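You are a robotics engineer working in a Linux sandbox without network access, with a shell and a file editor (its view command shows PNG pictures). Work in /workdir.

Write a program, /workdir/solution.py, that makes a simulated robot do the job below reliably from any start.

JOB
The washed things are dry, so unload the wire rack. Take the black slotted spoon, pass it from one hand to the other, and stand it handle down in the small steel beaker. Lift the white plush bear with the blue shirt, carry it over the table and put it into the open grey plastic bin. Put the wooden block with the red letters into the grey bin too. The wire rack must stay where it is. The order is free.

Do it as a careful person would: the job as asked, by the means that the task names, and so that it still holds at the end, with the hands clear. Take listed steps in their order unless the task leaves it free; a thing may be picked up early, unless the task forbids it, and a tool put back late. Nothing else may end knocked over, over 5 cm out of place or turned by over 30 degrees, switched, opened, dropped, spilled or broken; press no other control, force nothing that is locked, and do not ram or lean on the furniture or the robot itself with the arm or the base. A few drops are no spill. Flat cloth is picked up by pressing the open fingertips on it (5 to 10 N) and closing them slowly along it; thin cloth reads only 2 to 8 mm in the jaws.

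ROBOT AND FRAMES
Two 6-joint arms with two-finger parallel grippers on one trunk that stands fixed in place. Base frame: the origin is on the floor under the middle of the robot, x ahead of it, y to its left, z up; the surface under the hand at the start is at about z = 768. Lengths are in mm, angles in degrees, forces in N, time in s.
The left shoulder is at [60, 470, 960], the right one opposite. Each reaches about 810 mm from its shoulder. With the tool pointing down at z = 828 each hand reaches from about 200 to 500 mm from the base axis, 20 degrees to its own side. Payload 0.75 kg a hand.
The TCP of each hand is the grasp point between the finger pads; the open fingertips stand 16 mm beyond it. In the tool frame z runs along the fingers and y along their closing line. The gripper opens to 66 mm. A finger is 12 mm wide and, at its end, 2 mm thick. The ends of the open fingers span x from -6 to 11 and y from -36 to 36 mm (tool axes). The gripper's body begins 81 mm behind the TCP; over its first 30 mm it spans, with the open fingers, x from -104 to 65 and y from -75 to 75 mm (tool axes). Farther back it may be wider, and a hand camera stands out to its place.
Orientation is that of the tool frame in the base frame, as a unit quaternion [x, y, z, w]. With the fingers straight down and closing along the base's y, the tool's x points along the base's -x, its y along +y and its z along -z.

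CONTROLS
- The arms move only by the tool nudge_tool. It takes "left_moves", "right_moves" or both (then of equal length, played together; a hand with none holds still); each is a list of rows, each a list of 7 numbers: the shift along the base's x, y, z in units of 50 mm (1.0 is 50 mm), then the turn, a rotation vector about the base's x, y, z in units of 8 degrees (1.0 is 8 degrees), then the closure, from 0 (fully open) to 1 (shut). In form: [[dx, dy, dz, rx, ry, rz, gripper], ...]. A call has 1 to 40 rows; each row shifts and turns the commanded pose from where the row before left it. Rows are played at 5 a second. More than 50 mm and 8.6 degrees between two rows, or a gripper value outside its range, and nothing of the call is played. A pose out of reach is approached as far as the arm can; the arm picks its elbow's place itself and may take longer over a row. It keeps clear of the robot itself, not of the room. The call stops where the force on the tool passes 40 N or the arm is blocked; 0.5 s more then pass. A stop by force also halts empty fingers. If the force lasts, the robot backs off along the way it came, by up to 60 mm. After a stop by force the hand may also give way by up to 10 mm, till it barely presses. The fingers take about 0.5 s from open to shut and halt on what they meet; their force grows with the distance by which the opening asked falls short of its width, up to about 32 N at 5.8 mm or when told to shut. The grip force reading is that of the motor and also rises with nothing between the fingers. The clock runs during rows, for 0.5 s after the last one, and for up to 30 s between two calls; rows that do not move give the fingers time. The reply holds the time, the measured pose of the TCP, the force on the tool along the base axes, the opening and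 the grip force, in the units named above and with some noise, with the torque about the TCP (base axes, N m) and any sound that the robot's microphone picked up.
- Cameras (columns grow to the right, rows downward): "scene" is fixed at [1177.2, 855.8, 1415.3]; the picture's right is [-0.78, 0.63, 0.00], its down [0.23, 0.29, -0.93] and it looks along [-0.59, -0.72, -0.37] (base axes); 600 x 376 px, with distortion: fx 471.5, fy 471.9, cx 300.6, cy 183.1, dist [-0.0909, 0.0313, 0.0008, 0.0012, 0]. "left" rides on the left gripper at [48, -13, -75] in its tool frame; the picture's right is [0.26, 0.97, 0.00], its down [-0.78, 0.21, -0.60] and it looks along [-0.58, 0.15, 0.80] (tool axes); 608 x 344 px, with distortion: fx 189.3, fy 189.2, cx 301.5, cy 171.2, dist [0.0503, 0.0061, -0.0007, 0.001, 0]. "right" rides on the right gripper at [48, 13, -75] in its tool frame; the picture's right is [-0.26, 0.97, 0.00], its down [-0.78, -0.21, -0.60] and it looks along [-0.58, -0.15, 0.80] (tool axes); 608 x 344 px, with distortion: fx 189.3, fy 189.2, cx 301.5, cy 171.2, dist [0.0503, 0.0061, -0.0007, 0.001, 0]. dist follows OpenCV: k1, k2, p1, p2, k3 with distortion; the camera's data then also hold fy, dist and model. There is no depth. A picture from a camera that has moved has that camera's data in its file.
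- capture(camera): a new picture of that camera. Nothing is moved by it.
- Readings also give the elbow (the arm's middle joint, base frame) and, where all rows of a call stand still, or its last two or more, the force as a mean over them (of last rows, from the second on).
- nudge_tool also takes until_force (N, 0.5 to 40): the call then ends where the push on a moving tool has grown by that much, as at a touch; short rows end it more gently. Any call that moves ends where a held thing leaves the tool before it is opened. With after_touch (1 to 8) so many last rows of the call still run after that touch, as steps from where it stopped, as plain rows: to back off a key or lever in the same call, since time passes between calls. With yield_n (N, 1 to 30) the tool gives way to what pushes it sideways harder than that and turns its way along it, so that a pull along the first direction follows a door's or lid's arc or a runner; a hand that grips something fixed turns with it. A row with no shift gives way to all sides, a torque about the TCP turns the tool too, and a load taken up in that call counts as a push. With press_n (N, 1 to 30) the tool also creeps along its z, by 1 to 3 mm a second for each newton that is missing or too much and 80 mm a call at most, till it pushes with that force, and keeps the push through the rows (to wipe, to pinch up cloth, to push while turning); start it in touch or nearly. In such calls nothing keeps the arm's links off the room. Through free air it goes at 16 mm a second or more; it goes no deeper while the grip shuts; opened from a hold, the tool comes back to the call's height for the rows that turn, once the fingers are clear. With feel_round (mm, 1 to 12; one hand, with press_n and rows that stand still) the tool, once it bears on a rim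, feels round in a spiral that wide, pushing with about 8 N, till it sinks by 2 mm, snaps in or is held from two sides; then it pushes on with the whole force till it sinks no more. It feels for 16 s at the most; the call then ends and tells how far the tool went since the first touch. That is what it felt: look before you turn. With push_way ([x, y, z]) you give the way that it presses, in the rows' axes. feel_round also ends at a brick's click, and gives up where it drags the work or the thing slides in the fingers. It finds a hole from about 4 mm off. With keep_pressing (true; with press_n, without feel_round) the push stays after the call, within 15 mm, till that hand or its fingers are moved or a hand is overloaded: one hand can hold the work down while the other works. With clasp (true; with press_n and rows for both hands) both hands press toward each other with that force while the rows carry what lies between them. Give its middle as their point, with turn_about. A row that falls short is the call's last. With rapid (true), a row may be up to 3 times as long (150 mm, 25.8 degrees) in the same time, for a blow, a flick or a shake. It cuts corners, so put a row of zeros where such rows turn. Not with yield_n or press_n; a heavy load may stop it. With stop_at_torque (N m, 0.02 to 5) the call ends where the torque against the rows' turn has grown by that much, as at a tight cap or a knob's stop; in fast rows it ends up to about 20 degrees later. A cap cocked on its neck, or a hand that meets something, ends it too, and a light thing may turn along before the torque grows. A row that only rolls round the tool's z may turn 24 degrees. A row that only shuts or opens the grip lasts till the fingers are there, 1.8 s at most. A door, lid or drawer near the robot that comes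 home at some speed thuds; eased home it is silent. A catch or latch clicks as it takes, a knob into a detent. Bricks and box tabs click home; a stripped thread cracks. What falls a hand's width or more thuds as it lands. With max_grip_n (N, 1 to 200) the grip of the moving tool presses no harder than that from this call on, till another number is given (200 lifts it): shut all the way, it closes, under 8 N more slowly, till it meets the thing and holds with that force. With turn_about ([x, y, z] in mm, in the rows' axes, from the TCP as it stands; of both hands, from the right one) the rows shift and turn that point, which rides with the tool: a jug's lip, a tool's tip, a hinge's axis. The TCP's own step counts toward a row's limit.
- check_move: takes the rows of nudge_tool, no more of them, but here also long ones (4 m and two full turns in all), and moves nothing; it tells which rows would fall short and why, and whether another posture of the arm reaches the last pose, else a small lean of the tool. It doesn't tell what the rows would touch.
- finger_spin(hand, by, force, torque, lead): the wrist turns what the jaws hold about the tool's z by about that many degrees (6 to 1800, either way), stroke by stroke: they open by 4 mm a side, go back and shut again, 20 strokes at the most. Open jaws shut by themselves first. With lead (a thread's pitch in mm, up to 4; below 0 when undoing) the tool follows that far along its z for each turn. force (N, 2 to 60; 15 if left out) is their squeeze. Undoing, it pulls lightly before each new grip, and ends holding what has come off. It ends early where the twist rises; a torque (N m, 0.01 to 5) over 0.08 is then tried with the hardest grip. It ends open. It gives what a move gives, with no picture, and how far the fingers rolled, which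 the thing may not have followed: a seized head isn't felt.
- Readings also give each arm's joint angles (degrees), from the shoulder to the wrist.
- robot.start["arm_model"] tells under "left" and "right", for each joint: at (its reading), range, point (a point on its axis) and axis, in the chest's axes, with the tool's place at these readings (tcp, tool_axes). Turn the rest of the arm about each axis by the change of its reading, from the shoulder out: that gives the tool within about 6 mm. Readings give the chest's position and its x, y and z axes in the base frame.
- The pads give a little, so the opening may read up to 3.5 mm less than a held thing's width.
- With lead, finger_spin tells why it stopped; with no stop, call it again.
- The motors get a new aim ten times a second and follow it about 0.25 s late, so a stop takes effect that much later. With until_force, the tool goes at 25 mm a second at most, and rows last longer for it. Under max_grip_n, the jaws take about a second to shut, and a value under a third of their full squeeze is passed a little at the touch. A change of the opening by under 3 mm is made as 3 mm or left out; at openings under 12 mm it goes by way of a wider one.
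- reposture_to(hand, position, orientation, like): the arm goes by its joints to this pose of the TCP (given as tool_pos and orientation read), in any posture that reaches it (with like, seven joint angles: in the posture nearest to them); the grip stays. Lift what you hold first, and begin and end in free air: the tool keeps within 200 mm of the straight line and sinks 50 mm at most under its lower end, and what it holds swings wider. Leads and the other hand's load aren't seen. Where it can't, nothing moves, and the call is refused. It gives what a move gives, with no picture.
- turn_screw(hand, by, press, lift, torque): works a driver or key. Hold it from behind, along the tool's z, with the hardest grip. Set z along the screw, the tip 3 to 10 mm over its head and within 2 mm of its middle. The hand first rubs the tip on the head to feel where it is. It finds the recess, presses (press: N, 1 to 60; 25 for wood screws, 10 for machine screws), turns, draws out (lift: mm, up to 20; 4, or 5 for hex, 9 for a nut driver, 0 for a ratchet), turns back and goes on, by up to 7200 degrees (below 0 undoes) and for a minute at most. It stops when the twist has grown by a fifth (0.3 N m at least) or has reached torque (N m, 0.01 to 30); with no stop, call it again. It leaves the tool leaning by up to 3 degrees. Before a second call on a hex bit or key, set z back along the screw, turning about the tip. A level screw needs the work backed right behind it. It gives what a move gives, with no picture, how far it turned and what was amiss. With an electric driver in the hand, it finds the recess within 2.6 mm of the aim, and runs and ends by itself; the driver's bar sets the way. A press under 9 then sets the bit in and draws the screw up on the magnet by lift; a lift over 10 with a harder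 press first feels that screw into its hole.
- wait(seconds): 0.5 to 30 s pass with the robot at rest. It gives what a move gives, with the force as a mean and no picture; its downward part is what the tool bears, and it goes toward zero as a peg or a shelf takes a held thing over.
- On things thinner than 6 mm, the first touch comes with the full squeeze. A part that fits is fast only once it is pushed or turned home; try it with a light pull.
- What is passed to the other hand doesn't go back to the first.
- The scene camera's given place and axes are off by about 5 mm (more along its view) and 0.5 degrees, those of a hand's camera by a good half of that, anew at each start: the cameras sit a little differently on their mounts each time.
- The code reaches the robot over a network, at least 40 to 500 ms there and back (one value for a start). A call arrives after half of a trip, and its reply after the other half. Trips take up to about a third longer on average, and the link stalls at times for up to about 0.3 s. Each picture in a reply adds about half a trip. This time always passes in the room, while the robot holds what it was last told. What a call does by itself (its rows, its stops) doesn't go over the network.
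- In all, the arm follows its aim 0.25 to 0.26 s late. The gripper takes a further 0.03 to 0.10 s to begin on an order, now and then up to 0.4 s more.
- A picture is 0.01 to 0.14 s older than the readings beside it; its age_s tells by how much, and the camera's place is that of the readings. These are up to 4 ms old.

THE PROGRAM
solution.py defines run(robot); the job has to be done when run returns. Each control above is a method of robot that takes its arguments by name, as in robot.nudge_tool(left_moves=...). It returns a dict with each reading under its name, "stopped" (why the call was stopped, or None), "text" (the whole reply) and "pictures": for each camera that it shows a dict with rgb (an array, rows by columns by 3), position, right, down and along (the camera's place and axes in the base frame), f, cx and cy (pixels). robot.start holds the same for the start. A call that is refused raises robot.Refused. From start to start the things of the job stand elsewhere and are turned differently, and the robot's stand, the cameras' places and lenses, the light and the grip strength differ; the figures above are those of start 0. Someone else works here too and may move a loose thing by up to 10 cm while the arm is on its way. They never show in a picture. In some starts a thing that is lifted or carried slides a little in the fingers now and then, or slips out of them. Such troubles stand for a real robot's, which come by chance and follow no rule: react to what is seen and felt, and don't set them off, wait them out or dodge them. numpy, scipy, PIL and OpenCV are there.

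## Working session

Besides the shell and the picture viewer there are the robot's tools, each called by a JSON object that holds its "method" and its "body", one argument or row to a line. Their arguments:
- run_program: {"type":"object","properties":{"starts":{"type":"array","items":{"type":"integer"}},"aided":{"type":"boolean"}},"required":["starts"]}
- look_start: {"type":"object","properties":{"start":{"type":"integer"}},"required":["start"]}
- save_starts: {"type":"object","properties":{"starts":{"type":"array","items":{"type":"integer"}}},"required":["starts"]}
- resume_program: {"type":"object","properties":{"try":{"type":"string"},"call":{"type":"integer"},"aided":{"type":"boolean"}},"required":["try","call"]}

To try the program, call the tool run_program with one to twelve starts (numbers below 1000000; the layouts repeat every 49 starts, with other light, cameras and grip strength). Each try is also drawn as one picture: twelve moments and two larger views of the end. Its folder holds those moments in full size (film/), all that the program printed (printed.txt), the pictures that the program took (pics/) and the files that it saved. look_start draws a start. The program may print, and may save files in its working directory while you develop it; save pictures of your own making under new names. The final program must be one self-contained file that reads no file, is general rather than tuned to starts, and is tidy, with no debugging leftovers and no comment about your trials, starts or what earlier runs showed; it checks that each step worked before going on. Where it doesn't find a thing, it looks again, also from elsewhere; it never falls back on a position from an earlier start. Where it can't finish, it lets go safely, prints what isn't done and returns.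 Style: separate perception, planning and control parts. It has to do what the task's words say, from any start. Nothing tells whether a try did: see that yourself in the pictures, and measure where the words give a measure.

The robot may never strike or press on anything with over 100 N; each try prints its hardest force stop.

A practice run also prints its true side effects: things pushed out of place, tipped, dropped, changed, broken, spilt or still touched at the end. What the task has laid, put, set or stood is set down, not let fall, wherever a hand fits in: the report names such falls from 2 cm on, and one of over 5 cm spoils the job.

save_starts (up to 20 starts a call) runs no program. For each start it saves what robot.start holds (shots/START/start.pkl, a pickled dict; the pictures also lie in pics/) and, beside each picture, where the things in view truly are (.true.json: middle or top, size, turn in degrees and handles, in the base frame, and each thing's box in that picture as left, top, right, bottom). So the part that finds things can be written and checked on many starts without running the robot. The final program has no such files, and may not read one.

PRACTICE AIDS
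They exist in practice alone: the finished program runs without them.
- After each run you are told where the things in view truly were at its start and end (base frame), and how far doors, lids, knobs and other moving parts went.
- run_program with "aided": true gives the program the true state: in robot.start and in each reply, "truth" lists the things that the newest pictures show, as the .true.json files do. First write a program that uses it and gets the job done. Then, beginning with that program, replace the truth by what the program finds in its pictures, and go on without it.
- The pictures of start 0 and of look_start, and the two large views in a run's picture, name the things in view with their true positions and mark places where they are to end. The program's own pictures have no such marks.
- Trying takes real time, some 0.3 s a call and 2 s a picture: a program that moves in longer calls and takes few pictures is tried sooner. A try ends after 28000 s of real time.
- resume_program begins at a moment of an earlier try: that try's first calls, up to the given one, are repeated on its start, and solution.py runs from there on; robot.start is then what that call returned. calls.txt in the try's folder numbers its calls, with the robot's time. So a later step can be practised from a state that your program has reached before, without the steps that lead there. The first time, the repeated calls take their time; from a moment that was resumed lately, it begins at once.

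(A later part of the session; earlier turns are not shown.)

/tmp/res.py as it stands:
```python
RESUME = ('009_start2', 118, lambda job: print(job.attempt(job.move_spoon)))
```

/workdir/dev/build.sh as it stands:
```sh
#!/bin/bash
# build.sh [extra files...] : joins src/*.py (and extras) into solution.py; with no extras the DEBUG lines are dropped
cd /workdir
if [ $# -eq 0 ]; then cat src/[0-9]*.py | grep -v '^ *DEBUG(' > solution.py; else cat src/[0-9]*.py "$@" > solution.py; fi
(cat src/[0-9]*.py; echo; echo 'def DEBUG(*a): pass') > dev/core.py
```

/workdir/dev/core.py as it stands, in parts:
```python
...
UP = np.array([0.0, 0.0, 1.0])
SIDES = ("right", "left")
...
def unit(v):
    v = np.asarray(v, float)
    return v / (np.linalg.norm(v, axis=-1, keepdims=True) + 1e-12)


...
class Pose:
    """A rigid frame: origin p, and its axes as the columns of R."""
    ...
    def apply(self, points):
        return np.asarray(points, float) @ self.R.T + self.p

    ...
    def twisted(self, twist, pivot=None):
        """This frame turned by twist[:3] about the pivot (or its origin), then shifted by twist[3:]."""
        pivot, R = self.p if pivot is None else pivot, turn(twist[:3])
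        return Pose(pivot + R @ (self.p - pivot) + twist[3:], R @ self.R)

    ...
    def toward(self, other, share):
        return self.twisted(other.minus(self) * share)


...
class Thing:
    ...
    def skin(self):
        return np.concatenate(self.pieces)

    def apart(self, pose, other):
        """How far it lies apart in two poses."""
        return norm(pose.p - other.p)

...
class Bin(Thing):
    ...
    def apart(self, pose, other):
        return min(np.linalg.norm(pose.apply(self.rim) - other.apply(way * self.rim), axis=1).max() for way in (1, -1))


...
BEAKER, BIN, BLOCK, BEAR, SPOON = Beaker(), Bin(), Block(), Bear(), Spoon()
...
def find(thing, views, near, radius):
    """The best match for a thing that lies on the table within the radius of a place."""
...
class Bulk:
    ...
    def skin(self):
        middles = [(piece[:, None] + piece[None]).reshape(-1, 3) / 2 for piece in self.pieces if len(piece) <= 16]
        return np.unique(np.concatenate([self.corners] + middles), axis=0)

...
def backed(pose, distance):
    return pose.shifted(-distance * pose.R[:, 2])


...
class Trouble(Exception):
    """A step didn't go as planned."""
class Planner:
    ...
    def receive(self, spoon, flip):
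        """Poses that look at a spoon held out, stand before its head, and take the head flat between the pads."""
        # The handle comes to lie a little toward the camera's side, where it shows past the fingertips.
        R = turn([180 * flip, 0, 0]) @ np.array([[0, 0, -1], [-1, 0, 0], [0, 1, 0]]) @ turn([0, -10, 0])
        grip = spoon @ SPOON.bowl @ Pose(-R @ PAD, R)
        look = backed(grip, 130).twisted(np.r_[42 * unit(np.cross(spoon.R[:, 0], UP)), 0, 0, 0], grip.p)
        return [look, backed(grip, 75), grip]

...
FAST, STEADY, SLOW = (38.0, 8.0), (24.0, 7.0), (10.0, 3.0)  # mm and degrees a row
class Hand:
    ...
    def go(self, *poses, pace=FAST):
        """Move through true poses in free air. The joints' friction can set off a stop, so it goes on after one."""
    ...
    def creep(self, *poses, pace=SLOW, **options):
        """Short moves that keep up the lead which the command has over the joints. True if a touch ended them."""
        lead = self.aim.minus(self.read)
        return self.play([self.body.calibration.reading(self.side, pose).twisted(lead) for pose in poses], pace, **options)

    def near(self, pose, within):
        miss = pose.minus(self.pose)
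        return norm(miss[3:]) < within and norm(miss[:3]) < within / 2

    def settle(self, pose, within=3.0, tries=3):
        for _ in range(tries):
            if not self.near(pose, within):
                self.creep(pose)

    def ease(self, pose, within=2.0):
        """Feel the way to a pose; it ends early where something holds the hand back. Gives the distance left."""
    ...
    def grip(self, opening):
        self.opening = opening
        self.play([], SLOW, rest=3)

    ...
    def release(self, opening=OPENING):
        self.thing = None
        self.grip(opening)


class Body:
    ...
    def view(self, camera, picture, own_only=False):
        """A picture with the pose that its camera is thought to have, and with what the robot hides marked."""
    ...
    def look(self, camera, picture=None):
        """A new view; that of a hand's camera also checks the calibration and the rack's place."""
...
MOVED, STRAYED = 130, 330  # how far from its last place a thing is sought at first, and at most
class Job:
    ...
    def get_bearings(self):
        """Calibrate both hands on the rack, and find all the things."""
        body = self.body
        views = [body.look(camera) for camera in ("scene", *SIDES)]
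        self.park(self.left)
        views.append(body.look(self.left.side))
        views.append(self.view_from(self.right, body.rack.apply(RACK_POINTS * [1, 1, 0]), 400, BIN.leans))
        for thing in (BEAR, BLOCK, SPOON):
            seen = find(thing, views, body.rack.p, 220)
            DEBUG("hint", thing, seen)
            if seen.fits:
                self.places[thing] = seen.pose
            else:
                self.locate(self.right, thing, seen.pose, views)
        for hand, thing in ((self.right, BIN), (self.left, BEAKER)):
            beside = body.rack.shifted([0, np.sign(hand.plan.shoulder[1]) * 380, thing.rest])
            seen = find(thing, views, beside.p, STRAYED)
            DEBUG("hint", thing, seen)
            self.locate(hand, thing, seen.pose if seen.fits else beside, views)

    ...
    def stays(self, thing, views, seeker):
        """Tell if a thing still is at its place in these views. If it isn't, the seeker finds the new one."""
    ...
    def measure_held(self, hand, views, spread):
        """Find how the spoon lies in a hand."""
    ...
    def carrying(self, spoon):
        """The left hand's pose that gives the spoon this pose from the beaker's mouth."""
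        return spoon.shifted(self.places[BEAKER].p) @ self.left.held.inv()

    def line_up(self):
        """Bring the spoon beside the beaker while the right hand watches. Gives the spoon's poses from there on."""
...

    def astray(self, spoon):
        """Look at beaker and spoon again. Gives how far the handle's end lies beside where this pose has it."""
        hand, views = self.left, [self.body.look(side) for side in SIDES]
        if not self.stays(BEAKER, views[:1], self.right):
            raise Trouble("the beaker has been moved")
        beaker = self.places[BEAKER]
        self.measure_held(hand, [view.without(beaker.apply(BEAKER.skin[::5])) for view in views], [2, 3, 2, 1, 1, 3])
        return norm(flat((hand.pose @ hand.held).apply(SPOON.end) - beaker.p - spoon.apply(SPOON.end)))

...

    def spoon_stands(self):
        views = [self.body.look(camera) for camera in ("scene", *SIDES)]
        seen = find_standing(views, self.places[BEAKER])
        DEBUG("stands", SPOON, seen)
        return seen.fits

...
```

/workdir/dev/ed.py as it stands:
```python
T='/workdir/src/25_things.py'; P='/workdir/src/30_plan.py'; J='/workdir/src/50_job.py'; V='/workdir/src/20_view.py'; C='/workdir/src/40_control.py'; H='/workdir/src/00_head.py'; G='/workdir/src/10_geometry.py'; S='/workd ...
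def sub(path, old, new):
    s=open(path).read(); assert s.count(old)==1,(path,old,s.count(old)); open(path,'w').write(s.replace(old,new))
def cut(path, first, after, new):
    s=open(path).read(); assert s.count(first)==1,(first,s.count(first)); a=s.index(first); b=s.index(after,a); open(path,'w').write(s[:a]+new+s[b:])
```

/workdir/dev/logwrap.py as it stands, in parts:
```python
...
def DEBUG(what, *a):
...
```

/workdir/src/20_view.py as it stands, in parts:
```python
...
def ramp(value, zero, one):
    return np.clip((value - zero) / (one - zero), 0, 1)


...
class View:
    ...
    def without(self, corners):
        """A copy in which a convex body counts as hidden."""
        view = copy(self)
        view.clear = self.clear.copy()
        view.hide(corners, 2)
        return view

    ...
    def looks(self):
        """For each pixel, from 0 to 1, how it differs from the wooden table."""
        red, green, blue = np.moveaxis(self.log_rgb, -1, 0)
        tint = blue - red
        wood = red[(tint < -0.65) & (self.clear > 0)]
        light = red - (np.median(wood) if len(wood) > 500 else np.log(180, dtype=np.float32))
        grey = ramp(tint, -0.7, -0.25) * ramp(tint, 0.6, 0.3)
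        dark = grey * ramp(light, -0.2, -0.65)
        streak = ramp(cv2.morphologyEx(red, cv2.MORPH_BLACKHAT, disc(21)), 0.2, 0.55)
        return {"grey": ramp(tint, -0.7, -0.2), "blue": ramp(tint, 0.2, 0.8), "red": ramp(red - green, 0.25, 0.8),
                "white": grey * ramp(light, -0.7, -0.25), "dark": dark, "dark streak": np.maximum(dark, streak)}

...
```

View /workdir/view/a.png

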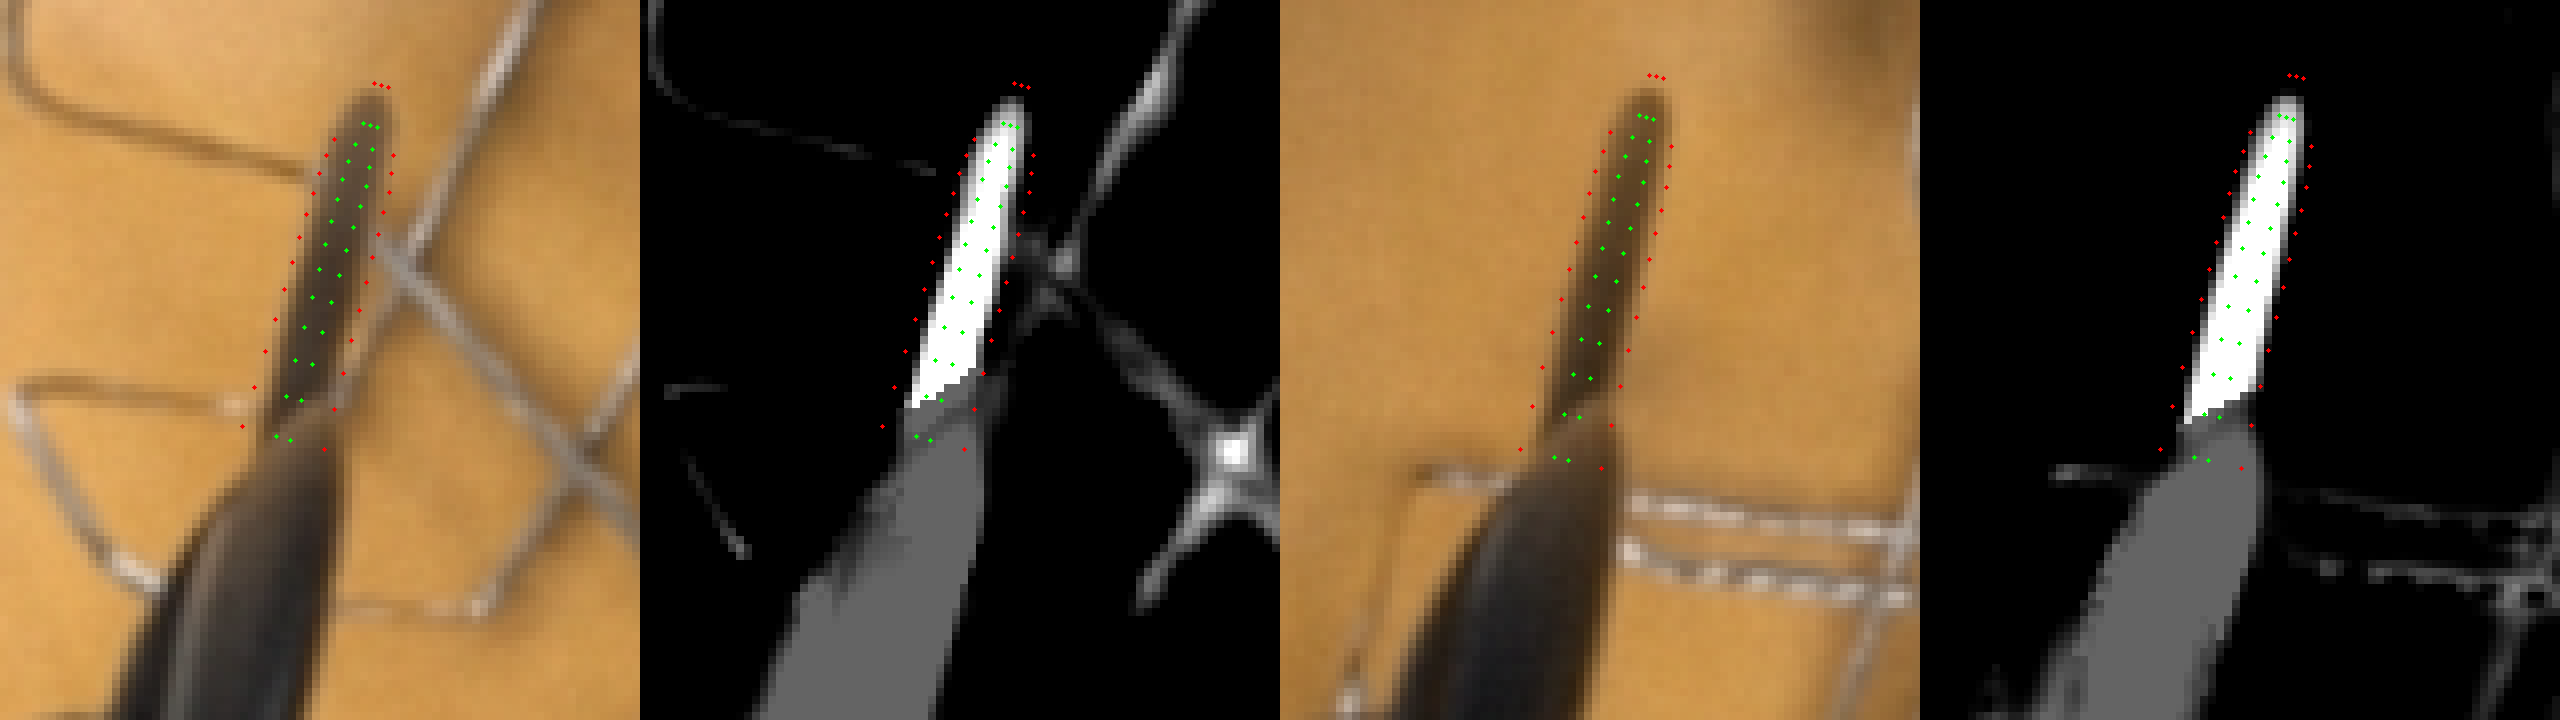

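{"method": "resume_program", "body": {
  "try": "009_start2",
  "call": 118,
  "aided": true
}}

```text
start 2: the program ran to its end; ended at 486 s after 123 calls; force stops 0; side effects: steel beaker was pushed out of place; slotted spoon is still touched; picture: runs/012_start2/film.png
truly, at the start (base frame, mm): slotted spoon middle [291.0, -96.0, 779.0], turned -84.0 degrees; steel beaker top [394.0, 123.0, 771.0], turned 20.0 degrees; plush toy middle [476.0, -174.0, 802.0]; grey toy bin top [337.0, -565.0, 772.0], turned 101.0 degrees; letter block middle [482.0, -35.0, 785.0], turned -90.0 degrees; steel beaker middle [394.0, 123.0, 818.0], turned 20.0 degrees; wire rack middle [422.0, -115.0, 823.0], turned -91.0 degrees; grey toy bin middle [337.0, -565.0, 805.0], turned 101.0 degrees
truly, at the end (base frame, mm): slotted spoon middle [315.0, 99.0, 1000.0], turned 149.0 degrees; steel beaker top [315.0, 102.0, 771.0], turned 25.0 degrees; plush toy middle [353.0, -581.0, 802.0]; letter block middle [320.0, -487.0, 789.0], turned 11.0 degrees; steel beaker middle [315.0, 102.0, 818.0], turned 25.0 degrees; wire rack middle [422.0, -115.0, 823.0], turned -91.0 degrees
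truly, parts that move: latch of network plug A turns from 0 (shut) to 4 (open) degrees: -0 at the start, -0 to -0 on the way, -0 at the end
2 -23  75 -13] z [-24 -29 -93]
  [88 437s] hint beaker c 0.29 s 1.00 v 1.00 NO [343.2 128.5 868. ] err [-3.8 -1.4  0.   0. ]
  [92 441s] held spoon c 0.76 s 0.59 v 0.85 sure [ 347.5  168.7 1018.6] err [ -0.4   6.2  -0.9 -32. ] change [12.8 11.5 -1.6] tip [ 31.4  33.6 181.4] tilt 17/18
  [95 447s] eased left [ 0.1  0.3 -0.  -1.7 -0.6 -0. ] F [-0.6 -1.5 -8.3]
  [97 447s] hint beaker c 0.33 s 1.00 v 1.00 NO [343.3 128.7 868. ] err [-3.6 -1.2  0.   0. ]
  [97 447s] held spoon c 0.64 s 0.68 v 0.81 sure [341.8 128.8 991.5] err [   0.6    5.6    0.5 -120.6] change [-0.3  0.8  2. ] tip [ 32.1  35.  179.3] tilt 1/2
    [98] stopped: stopped in row 2 (left hand): the force on the tool changed by as much as was asked; the commanded pose now lies on the row's line, as far along as th
  [100 453s] eased left [ 0.3  0.1  0.1  0.  -0.6 -2.7] F [ 12.8 -16.2   5.2]
  [101 455s] eased left [-0.1 -0.   0.3 -1.3  1.7  2.2] F [ 10.9 -12.9   3.9]
  [103 460s] eased left [-0.3 -0.1 -0.1 -0.5  0.8  0.2] F [-4.3  3.7  4.3]
  [105 460s] hint beaker c 0.43 s 1.00 v 1.00 NO [343.5 128.4 868. ] err [-3.4 -1.6  0.   0. ]
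  [105 460s] held spoon c 0.05 s 0.19 v 0.14 NO [343.9 129.5 873.2] err [ 0.5  5.4  1.2 83.4] change [-0.1 -0.1  0.1] tip [ 31.7  35.4 179.1] tilt 0/1
  [105 460s] held spoon c 0.81 s 0.39 v 0.39 fits [365.6 138.1 873.2] err [ 21.   13.3   1.4 151.7] change [-15.3 -10.8   1.6] tip [ -2.8  77.8 171.2] tilt 19/1
    [106] TRUTH steel beaker [343.0, 114.0, 818.0] -> [315.0, 102.0, 818.0] 25.0 0
Trouble: the spoon has missed the beaker
  [106 465s] reach the beaker left cost 0.1 gap 40 [-41  60  76 -26  73 -11] z [-23 -36 -91]
  [108 466s] hint beaker c 0.45 s 1.00 v 0.92 NO [315.7 119.2 868. ] err [-3.1  0.7  0.   0. ]
  [110 470s] spot beaker c 0.70 s 0.66 v 0.94 sure [316.3 117.2 868. ] err [-2.4 -1.2  0.   0. ]
  [110 470s] reach the beaker left cost 0.1 gap 40 [-44  62  79 -26  70 -14] z [-23 -36 -91]
  [112 473s] hint beaker c 0.34 s 1.00 v 1.00 NO [314.7 117.5 868. ] err [-4.  -0.9  0.   0. ]
  [116 476s] held spoon c 0.82 s 0.55 v 0.82 sure [ 315.6  156.3 1020.5] err [ -2.2   3.3  -1.1 -28. ] change [13.6 10.5 -2.1] tip [ 32.3  35.1 182.5] tilt 17/20
  [119 482s] eased left [-0.7 -0.3  0.4 -0.4  0.6  5. ] F [-11.5  12.8  -9.6]
  [121 482s] hint beaker c 0.12 s 1.00 v 1.00 NO [418.2 187.5 868. ] err [99.5 69.1  0.   0. ]
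  [123 486s] spot beaker c 0.66 s 1.00 v 1.00 sure [314.7 118.5 868. ] err [-4.   0.1  0.   0. ]
Trouble: the beaker has been moved
False
cpu 17 s
```

```bash
cd /workdir; head -42 runs/012_start2/printed.txt | cut -c1-190; python dev/show.py 012_start2 21 25 33 2>&1 | tail -3
```

```text
  [0 298s] take the spoon over left cost 0.1 gap 40 [-32  59  88 -90  43  21] z [ 17 -92 -35]
  [4 307s] held spoon c 0.52 s 0.58 v 0.56 fits [453.4   7.  968.8] err [ 1.7  4.4 -1.7 -1.2] change [ 2.3 -3.4  1.9] tip [45.   0.8 -4.1] tilt 57/57
  [9 318s] eased left [-0.  -0.2 -0.2  0.3 -0.6  1. ] F [-13.1   9.7  -0.6]
  [11 320s] took left width 1.9 [18.6 16.  78.2]
  [16 324s] held spoon c 0.88 s 0.71 v 0.69 fits [452.8   3.3 965. ] err [-1.2  2.6 -4.5  4.6] change [-1.5 -3.4 -5.2] tip [ 34.3  34.8 180. ] tilt 56/57
  [16 324s] reach the beaker left cost 0.3 gap 40 [-43  63  79  -9  60  -8] z [  8 -28 -96]
  [18 330s] hint beaker c 0.80 s 1.00 v 1.00 sure [395.1 139.2 868. ] err [-3.   1.1  0.   0. ]
  [22 335s] held spoon c 0.92 s 0.84 v 0.85 sure [ 416.7  189.6 1016.1] err [ 0.4  5.8 -1.9 90.6] change [-0.9  0.7 -3.1] tip [ 36.8  33.5 181.5] tilt 5/5
  [23 338s] eased left [ 0.4 -0.3 -0.2 -0.9  0.5  0.9] F [ 15.4 -12.1   8. ]
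  [25 338s] hint beaker c 0.82 s 1.00 v 1.00 sure [396.3 136.3 868. ] err [-1.8 -1.7  0.   0. ]
  [25 338s] held spoon c 0.73 s 0.73 v 0.80 fits [385.2 149.  990.3] err [-0.3  4.8 -0.8 92.3] change [ 0.4 -0.2  0.3] tip [ 35.8  32.6 182. ] tilt 6/6
  [28 345s] eased left [ 0.1  0.3 -0.  -1.7 -0.1 -2.9] F [-10.1  10.   -6.2]
  [30 348s] eased left [ 0.3  0.1  0.2  0.2  1.2 -3.6] F [ 4.7 -4.4  5.6]
  [31 351s] eased left [-0.1 -0.2  0.3  0.2 -0.3  3.1] F [ 2.8 -2.2  6.7]
  [33 351s] hint beaker c 0.78 s 1.00 v 1.00 sure [393.4 139.2 868. ] err [-4.7  1.2  0.   0. ]
  [33 351s] held spoon c 0.04 s 0.18 v 0.16 NO [391.8 141.2 876.2] err [-2.6  5.  -0.9 94. ] change [-0.3  0.4 -0. ] tip [ 37.2  33.6 180.5] tilt 6/6
  [33 351s] held spoon c 0.13 s 0.21 v 0.16 NO [392.8 144.8 878.9] err [ -1.6   8.5   1.9 112.6] change [-1.9  1.2  1.1] tip [ 38.8  39.5 176.1] tilt 5/6
Trouble: the spoon is not to be seen in the left hand
  [35 358s] reach the beaker left cost 0.1 gap 40 [-43  64  81 -10  59  -4] z [  8 -29 -95]
  [37 359s] hint beaker c 0.82 s 1.00 v 1.00 sure [394.4 138.7 868. ] err [-3.7  0.6  0.   0. ]
  [41 363s] held spoon c 0.86 s 0.89 v 0.85 sure [ 419.8  191.9 1015.2] err [ 0.4  5.3  0.2 92.2] change [-0.7 -0.5 -3.7] tip [ 34.6  33.3 179.9] tilt 6/6
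  [44 369s] eased left [-0.5 -0.6  0.2 -1.4  0.9  4.1] F [-7.9  4.3 -3.1]
  [46 369s] hint beaker c 0.81 s 1.00 v 1.00 sure [394.1 138.2 868. ] err [-4.   0.2  0.   0. ]
  [46 369s] held spoon c 0.72 s 0.73 v 0.82 sure [385.  149.6 992.3] err [ -0.6   6.4  -0.7 102.2] change [-0.9  0.9 -0.4] tip [ 37.6  36.3 180.1] tilt 6/6
  [47 373s] eased left [ 0.3 -0.1 -0.3  0.2 -0.5  3.8] F [ 1.5 -2.4  6.9]
  [48 376s] eased left [-0.3  0.1  0.2  0.2  1.5  0.6] F [ 1.3 -1.2  5.9]
  [49 378s] eased left [ 0.2  0.5  0.   0.8  0.2 -0.2] F [ 2.1 -0.6  5.4]
  [51 378s] hint beaker c 0.77 s 1.00 v 1.00 sure [394.7 137.  868. ] err [-3.4 -1.   0.   0. ]
  [51 378s] held spoon c 0.05 s 0.17 v 0.15 NO [389.6 144.  872.7] err [-1.8  6.8 -0.3 94.4] change [-0.3  0.5  0. ] tip [ 39.2  37.1 178.7] tilt 5/6
  [51 378s] held spoon c 0.77 s 0.42 v 0.30 fits [416.7 145.9 871.8] err [ 23.8   8.7  -1.3 133.6] change [-13.2 -13.1  -2.4] tip [ -0.5  78.1 175.4] tilt 21/6
    [52] TRUTH steel beaker [394.0, 123.0, 818.0] -> [370.0, 120.0, 818.0] 14.0 0
Trouble: the spoon has missed the beaker
  [52 383s] reach the beaker left cost 0.1 gap 40 [-36  58  73 -26  72   0] z [-18 -39 -90]
  [54 385s] hint beaker c 0.50 s 1.00 v 1.00 fits [370.3 134.2 868. ] err [-3.8 -1.3  0.   0. ]
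  [56 389s] spot beaker c 0.68 s 0.85 v 0.98 sure [368.5 138.3 868. ] err [-5.5  2.9  0.   0. ]
  [56 389s] reach the beaker left cost 0.1 gap 40 [-38  62  79 -26  69   0] z [-18 -39 -90]
  [58 393s] hint beaker c 0.45 s 1.00 v 1.00 NO [370.  133.8 868. ] err [-4.1 -1.7  0.   0. ]
  [62 396s] held spoon c 0.92 s 0.84 v 0.86 sure [ 364.7  188.9 1021.2] err [-1.8  5.9 -2.5 -9.5] change [13.8 10.5 -2.7] tip [ 35.4  34.9 182.8] tilt 17/17
  [63 400s] eased left [-0.1 -0.7 -0.8 -2.7 -0.5 -0.4] F [ 13.5 -12.4   6.3]
  [65 400s] hint beaker c 0.47 s 1.00 v 1.00 NO [371.1 133.7 868. ] err [-3.  -1.7  0.   0. ]
  [65 400s] held spoon c 0.70 s 0.73 v 0.78 fits [358.9 148.2 989. ] err [-0.1  6.7 -2.1 92.5] change [-0.6  0.1  0.4] tip [ 35.4  37.2 181.9] tilt 6/6
  [68 406s] eased left [ 0.1  0.5  0.  -0.8  1.3 -3. ] F [-8.8  9.3 -5.9]
```

```bash
cd /workdir; python dev/show.py 012_start2 4 22 25 33 65 97 2>&1 | tail -3
```

```text
(no output)
```

View /workdir/view/a.png

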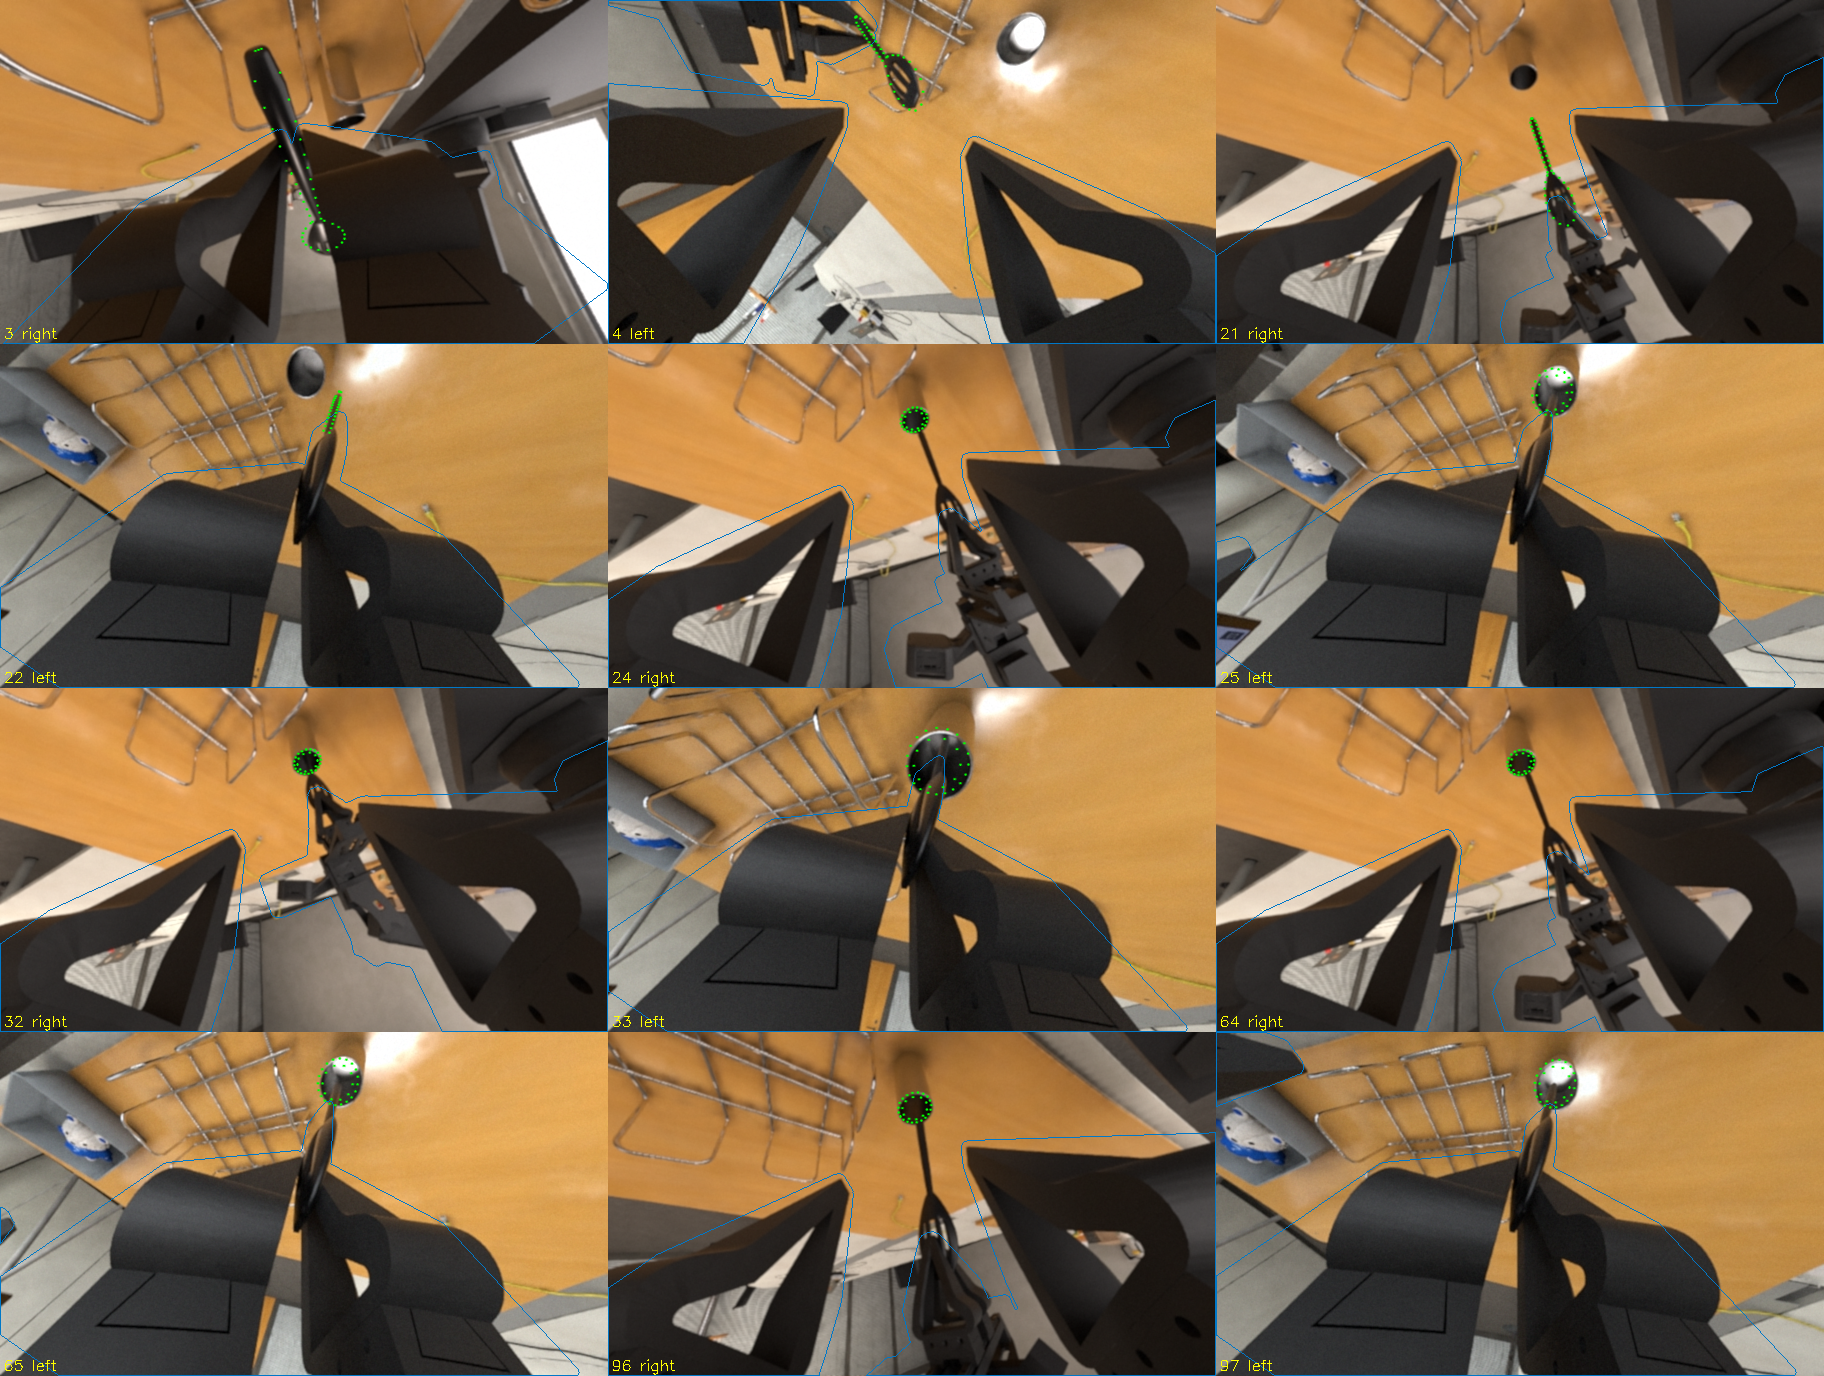

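```bash
cd /workdir; python dev/t_find.py beaker rl 130 | tail -1; python - <<'EOF'
import sys; sys.path.insert(0,'dev')
from ed import *
sub(V,'''        dark = grey * ramp(light, -0.2, -0.65)
''','''        dark = np.maximum(grey * ramp(light, -0.2, -0.65), ramp(tint, 0.6, 0.3) * ramp(light, -0.65, -1.1))
''')
sub(P,'''        look = backed(grip, 130).twisted(np.r_[42 * unit(np.cross(spoon.R[:, 0], UP)), 0, 0, 0], grip.p)''',
'''        look = (grip @ Pose([35, 0, -130])).twisted(np.r_[55 * unit(np.cross(spoon.R[:, 0], UP)), 0, 0, 0], grip.p)''')
sub(J,'''            if seen.fits:
                hand.held = seen.pose''','''            if seen.fits and (widening == 1 or seen.shown > 0.5):
                hand.held = seen.pose''')
cut(J,'    def astray','    def spoon_stands','''    def hover(self, over):
        """Hold the spoon over the beaker till a new look at both shows them in line."""
        hand = self.left
        for _ in range(3):
            hand.settle(self.carrying(over))
            DEBUG("eased", hand, self.carrying(over))
            views = [self.body.look(side) for side in SIDES]
            if not self.stays(BEAKER, views[:1], self.right):
                break
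            beaker = self.places[BEAKER].apply(BEAKER.skin[::5])
            self.measure_held(hand, [view.without(beaker) for view in views], [2, 3, 2, 1, 1, 3])
            if hand.near(self.carrying(over), 12):
                return
        raise Trouble("the spoon and the beaker don't stay in line")

    def stand_spoon(self):
        """Lower the spoon into the beaker, and let it go when it stands on the floor."""
        hand = self.left
        over, inside, bottom = self.line_up()
        self.hover(over)
        path = [self.carrying(spoon) for spoon in (over, inside, inside.toward(bottom, 0.5), bottom)]
        for step, pose in enumerate(path[1:]):
            short = hand.ease(pose, within=5)
            DEBUG("eased", hand, pose)
            if short > 20:
                hand.creep(*path[step::-1])
                raise Trouble("something keeps the spoon out of the beaker")
        seen = find(BEAKER, [self.body.look(self.right.side)], self.places[BEAKER].p, MOVED)
        DEBUG("hint", BEAKER, seen)
        if seen.sure and BEAKER.apart(seen.pose, self.places[BEAKER]) > 30:
            hand.creep(*path[::-1])
            raise Trouble("the beaker has been moved")
        self.places[SPOON] = hand.pose @ hand.held
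        hand.release()
        DEBUG("look", self.body, "right")
        hand.go(backed(hand.pose, 60), pace=SLOW)
        hand.go(backed(hand.pose, 40))

''')
EOF
dev/build.sh dev/logwrap.py /tmp/res.py; python dev/t_find.py beaker rl 130 | tail -1;python dev/t_find.py spoon rl 130 | tail -1; python dev/fake.py "range(0,3)"
```

```text
beaker 119 visible 35 good 33 false 0 contrast [0.69 0.87 0.97] wrong [0.  0.1 0.7] err [-1.73  0.31  0.    0.  ] [1.16 1.36 0.   0.  ] time 0.07
beaker 119 visible 35 good 34 false 0 contrast [0.97 0.98 1.  ] wrong [0.   0.12 0.73] err [-1.21  0.62  0.    0.  ] [1.02 1.18 0.   0.  ] time 0.07
spoon 119 visible 58 good 13 false 0 contrast [0.68 0.78 0.85] wrong [0.42 0.59 0.72] err [ 0.71 -0.28 -0.84  1.25] [2.15 0.74 1.81 2.12] time 0.33
0 [ 567. -461.] take 0.1/40/69 | flip1 [400.  10. 966.] | reach 0.3/40/17 | look 1.2/40/45 | cam-mouth [ -56. -320.  232.] | route gap 40 3.0s
1 [ 426. -551.] take 0.1/40/69 | flip1 [400.  10. 966.] | reach 0.3/40/15 | look 1.2/38/45 | cam-mouth [-163. -282.  232.] | route gap 26 2.4s
2 [ 337. -565.] take 0.1/40/69 | flip1 [400.  10. 966.] | reach 0.3/40/18 | look 0.7/40/30 | cam-mouth [ -46. -255.  309.] | route gap 40 3.0s
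```

{"method": "resume_program", "body": {
  "try": "009_start2",
  "call": 118,
  "aided": true
}}

```text
start 2: the program ran to its end; ended at 869 s after 103 calls; force stops 0; side effects: none; picture: runs/013_start2/film.png
truly, at the start (base frame, mm): slotted spoon middle [291.0, -96.0, 779.0], turned -84.0 degrees; steel beaker top [394.0, 123.0, 771.0], turned 20.0 degrees; plush toy middle [476.0, -174.0, 802.0]; grey toy bin top [337.0, -565.0, 772.0], turned 101.0 degrees; letter block middle [482.0, -35.0, 785.0], turned -90.0 degrees; steel beaker middle [394.0, 123.0, 818.0], turned 20.0 degrees; wire rack middle [422.0, -115.0, 823.0], turned -91.0 degrees; grey toy bin middle [337.0, -565.0, 805.0], turned 101.0 degrees
truly, at the end (base frame, mm): slotted spoon middle [373.0, 123.0, 868.0], turned 89.0 degrees; steel beaker top [394.0, 123.0, 771.0], turned 20.0 degrees; plush toy middle [353.0, -581.0, 802.0]; grey toy bin top [337.0, -565.0, 772.0], turned 101.0 degrees; letter block middle [320.0, -487.0, 789.0], turned 11.0 degrees; grey toy bin middle [337.0, -565.0, 805.0], turned 101.0 degrees; steel beaker middle [394.0, 123.0, 818.0], turned 20.0 degrees
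truly, parts that move: latch of network plug A turns from 0 (shut) to 4 (open) degrees: -0 at the start, -0 to -0 on the way, -0 at the end
332.8 -63.5 778.3] err [ -48.5 -201.8  -91.4 -178.9]
  [80 644s] hint spoon c 0.24 s 1.07 v 1.00 NO [430.9 -72.  770.3] err [  53.4 -214.5  -99.5  -91.8]
  [82 668s] spot spoon c 0.29 s 0.91 v 0.91 NO [ 337.1 -123.   777.9] err [ -44.  -261.3  -92.1 -177.4]
  [82 668s] hint spoon c 0.28 s 1.06 v 1.00 NO [520.4 -70.6 767.9] err [ 147.2 -208.9 -102.2    0.5]
  [84 692s] spot spoon c 0.32 s 1.02 v 0.99 NO [416.  -62.  778.5] err [  34.9 -200.   -91.4  178.5]
  [84 692s] hint spoon c 0.31 s 1.07 v 1.00 NO [500.9 -71.  767.1] err [ 127.8 -209.4 -103.    -2.5]
  [86 719s] spot spoon c 0.32 s 1.07 v 1.00 NO [ 420.  -119.8  779.2] err [  46.8 -258.4  -90.9   -4.2]
  [86 719s] hint spoon c 0.39 s 0.75 v 0.71 NO [334.3 -64.  769.5] err [ -46.8 -202.1 -100.5 -178.9]
Trouble: the spoon is not to be seen
  [88 752s] spot spoon c 0.37 s 0.89 v 0.79 NO [ 511.5 -128.3  778.9] err [ 138.5 -266.6  -90.9    1.2]
  [89 752s] hint spoon c 0.73 s 0.80 v 0.74 fits [556.3  87.1 783. ] err [ 175.2  -51.4  -86.8 -179.4]
  [91 760s] spot spoon c 0.31 s 0.83 v 0.77 NO [437.3  37.1 775. ] err [ 60.6 -97.4 -95.1  89.4]
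  [91 760s] hint spoon c 0.45 s 0.77 v 0.73 NO [ 319.7 -164.5  773.1] err [ -57.4 -306.8  -96.9  -90.3]
  [93 771s] spot spoon c 0.30 s 1.07 v 1.00 NO [ 408.2 -210.9  779.1] err [  35.2 -349.3  -90.7    2.1]
  [93 771s] hint spoon c 0.47 s 0.80 v 0.73 NO [ 319.6 -157.3  773.6] err [ -58.  -299.7  -96.3  -91.7]
  [95 784s] spot spoon c 0.27 s 1.07 v 1.00 NO [ 405.8 -209.   777.5] err [  24.7 -347.1  -92.5  179.2]
  [95 784s] hint spoon c 0.55 s 0.46 v 0.43 fits [ 409.9 -129.6  769.5] err [  36.8 -268.2 -100.5    0. ]
  [97 799s] spot spoon c 0.25 s 1.00 v 1.00 NO [326.4 -60.8 776.3] err [ -54.7 -199.4  -93.8 -176.2]
  [97 799s] hint spoon c 0.34 s 0.86 v 0.82 NO [ 333.9 -127.2  770.1] err [ -47.2 -265.1  -99.8  179.4]
  [99 818s] spot spoon c 0.30 s 1.07 v 1.00 NO [445.  -61.3 778.4] err [  64.2 -199.7  -92.1 -173.9]
  [99 818s] hint spoon c 0.25 s 1.07 v 1.00 NO [497.9 -70.7 767.5] err [ 124.7 -208.9 -102.6   -1.9]
  [101 842s] spot spoon c 0.48 s 0.43 v 0.97 NO [226.  257.9 778.5] err [-151.   115.4  -91.4  -86.4]
  [101 842s] hint spoon c 0.29 s 1.07 v 1.00 NO [463.2 -68.9 768.1] err [  82.  -207.1 -101.8  179.9]
  [103 868s] spot spoon c 0.26 s 1.07 v 1.00 NO [422.6 -66.7 778.6] err [  45.8 -208.9  -91.8  -85.4]
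  [103 868s] hint spoon c 0.33 s 1.07 v 1.00 NO [ 498.2 -220.9  768.6] err [ 125.2 -359.2 -101.3   -0.9]
Trouble: the spoon is not to be seen
False
cpu 431 s
```

```bash
cd /workdir; head -24 runs/013_start2/printed.txt | cut -c1-190; n=$(grep stands runs/013_start2/printed.txt | head -1 | sed 's/.*\[\([0-9]*\) [0-9]*s.*/\1/'); python dev/show.py 013_start2 4 $n 2>&1 | tail -3
```

```text
  [0 298s] take the spoon over left cost 0.1 gap 39 [-26  45  76 -91  67  28] z [ -8 -98 -19]
  [4 308s] held spoon c 0.71 s 0.64 v 0.62 fits [453.3   6.6 928.1] err [ 2.6  2.8 -3.  -0.3] change [ 0.8 -6.2  0.8] tip [46.7 -1.9  1.5] tilt 66/69
  [9 319s] eased left [ 0.2  0.1  0.1  1.4 -0.9  0.7] F [-13.6   6.9   2.8]
  [11 322s] took left width 2.2 [19.3 16.  78.3]
  [16 326s] held spoon c 0.86 s 0.77 v 0.72 fits [452.6   6.6 928.8] err [ 1.3  3.8 -3.4  1.8] change [1.5 1.3 8.9] tip [ 36.7  32.3 174.8] tilt 66/67
  [16 326s] reach the beaker left cost 0.3 gap 40 [-43  63  81 -12  59   9] z [  6 -30 -95]
  [18 330s] hint beaker c 0.99 s 1.00 v 1.00 sure [396.4 137.9 868. ] err [-1.7 -0.1  0.   0. ]
    [19] TRUTH wire rack [422.0, -115.0, 823.0] -> [420.0, -111.0, 823.0] -93.0 0
  [22 335s] held spoon c 0.88 s 0.86 v 0.81 sure [ 424.5  177.6 1014. ] err [-3.   2.6 -2.  95.4] change [ 1.2 -3.   0. ] tip [ 34.1  27.5 179.9] tilt 9/8
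  [25 341s] eased left [-0.3  0.   0.2 -1.7  0.1  1.3] F [-10.6   7.5  -5.2]
  [27 341s] hint beaker c 0.98 s 1.00 v 1.00 sure [390.9 132.9 868. ] err [-7.3 -5.1  0.   0. ]
  [27 341s] held spoon c 0.87 s 0.73 v 0.76 fits [384.5 143.4 991.1] err [-4.3 -1.4 -1.9 95. ] change [ 0.8 -1.  -0.4] tip [ 31.   24.6 180.5] tilt 7/5
  [28 345s] eased left [-0.4 -0.  -0.1  1.7  0.3  2.9] F [ 3.6 -2.3  6.9]
  [29 348s] eased left [ 0.6  0.1  0.2 -0.4  0.9  0.2] F [ 0.8 -0.7  5.2]
  [30 350s] eased left [ 0.  -0.1 -0.2  0.3 -1.8  0.4] F [ 1.8 -1.9  6.1]
  [31 350s] hint beaker c 0.92 s 1.00 v 1.00 sure [391.7 132.4 868. ] err [-6.4 -5.7  0.   0. ]
    [32] TRUTH slotted spoon [389.0, 122.0, 879.0] -> [373.0, 123.0, 868.0] 89.0 22
  [38 357s] stands spoon c 0.31 s 0.27 v 0.27 NO [375.2 128.2 871.8] err [  -3.8  -12.3    7.3 -157.1]
Trouble: the spoon doesn't stand in the beaker
  [41 365s] spot spoon c 0.30 s 1.07 v 1.00 NO [343.6  94.2 776.6] err [ -36.6  -46.4  -93.8 -143.8]
  [42 365s] hint spoon c 0.34 s 0.79 v 0.72 NO [325.1 -69.9 777.1] err [ -52.  -212.4  -92.7  -88.4]
  [44 370s] spot spoon c 0.28 s 1.07 v 1.00 NO [ 413.7 -125.6  777.7] err [  32.5 -263.7  -92.2  179.3]
  [44 370s] hint spoon c 0.28 s 0.90 v 1.00 NO [324.5 -72.6 776.4] err [ -52.7 -215.2  -93.3  -88.9]
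  [46 377s] spot spoon c 0.49 s 0.44 v 1.00 fits [227.3 156.9 780.8] err [-149.7   14.5  -89.2  -86.5]
```

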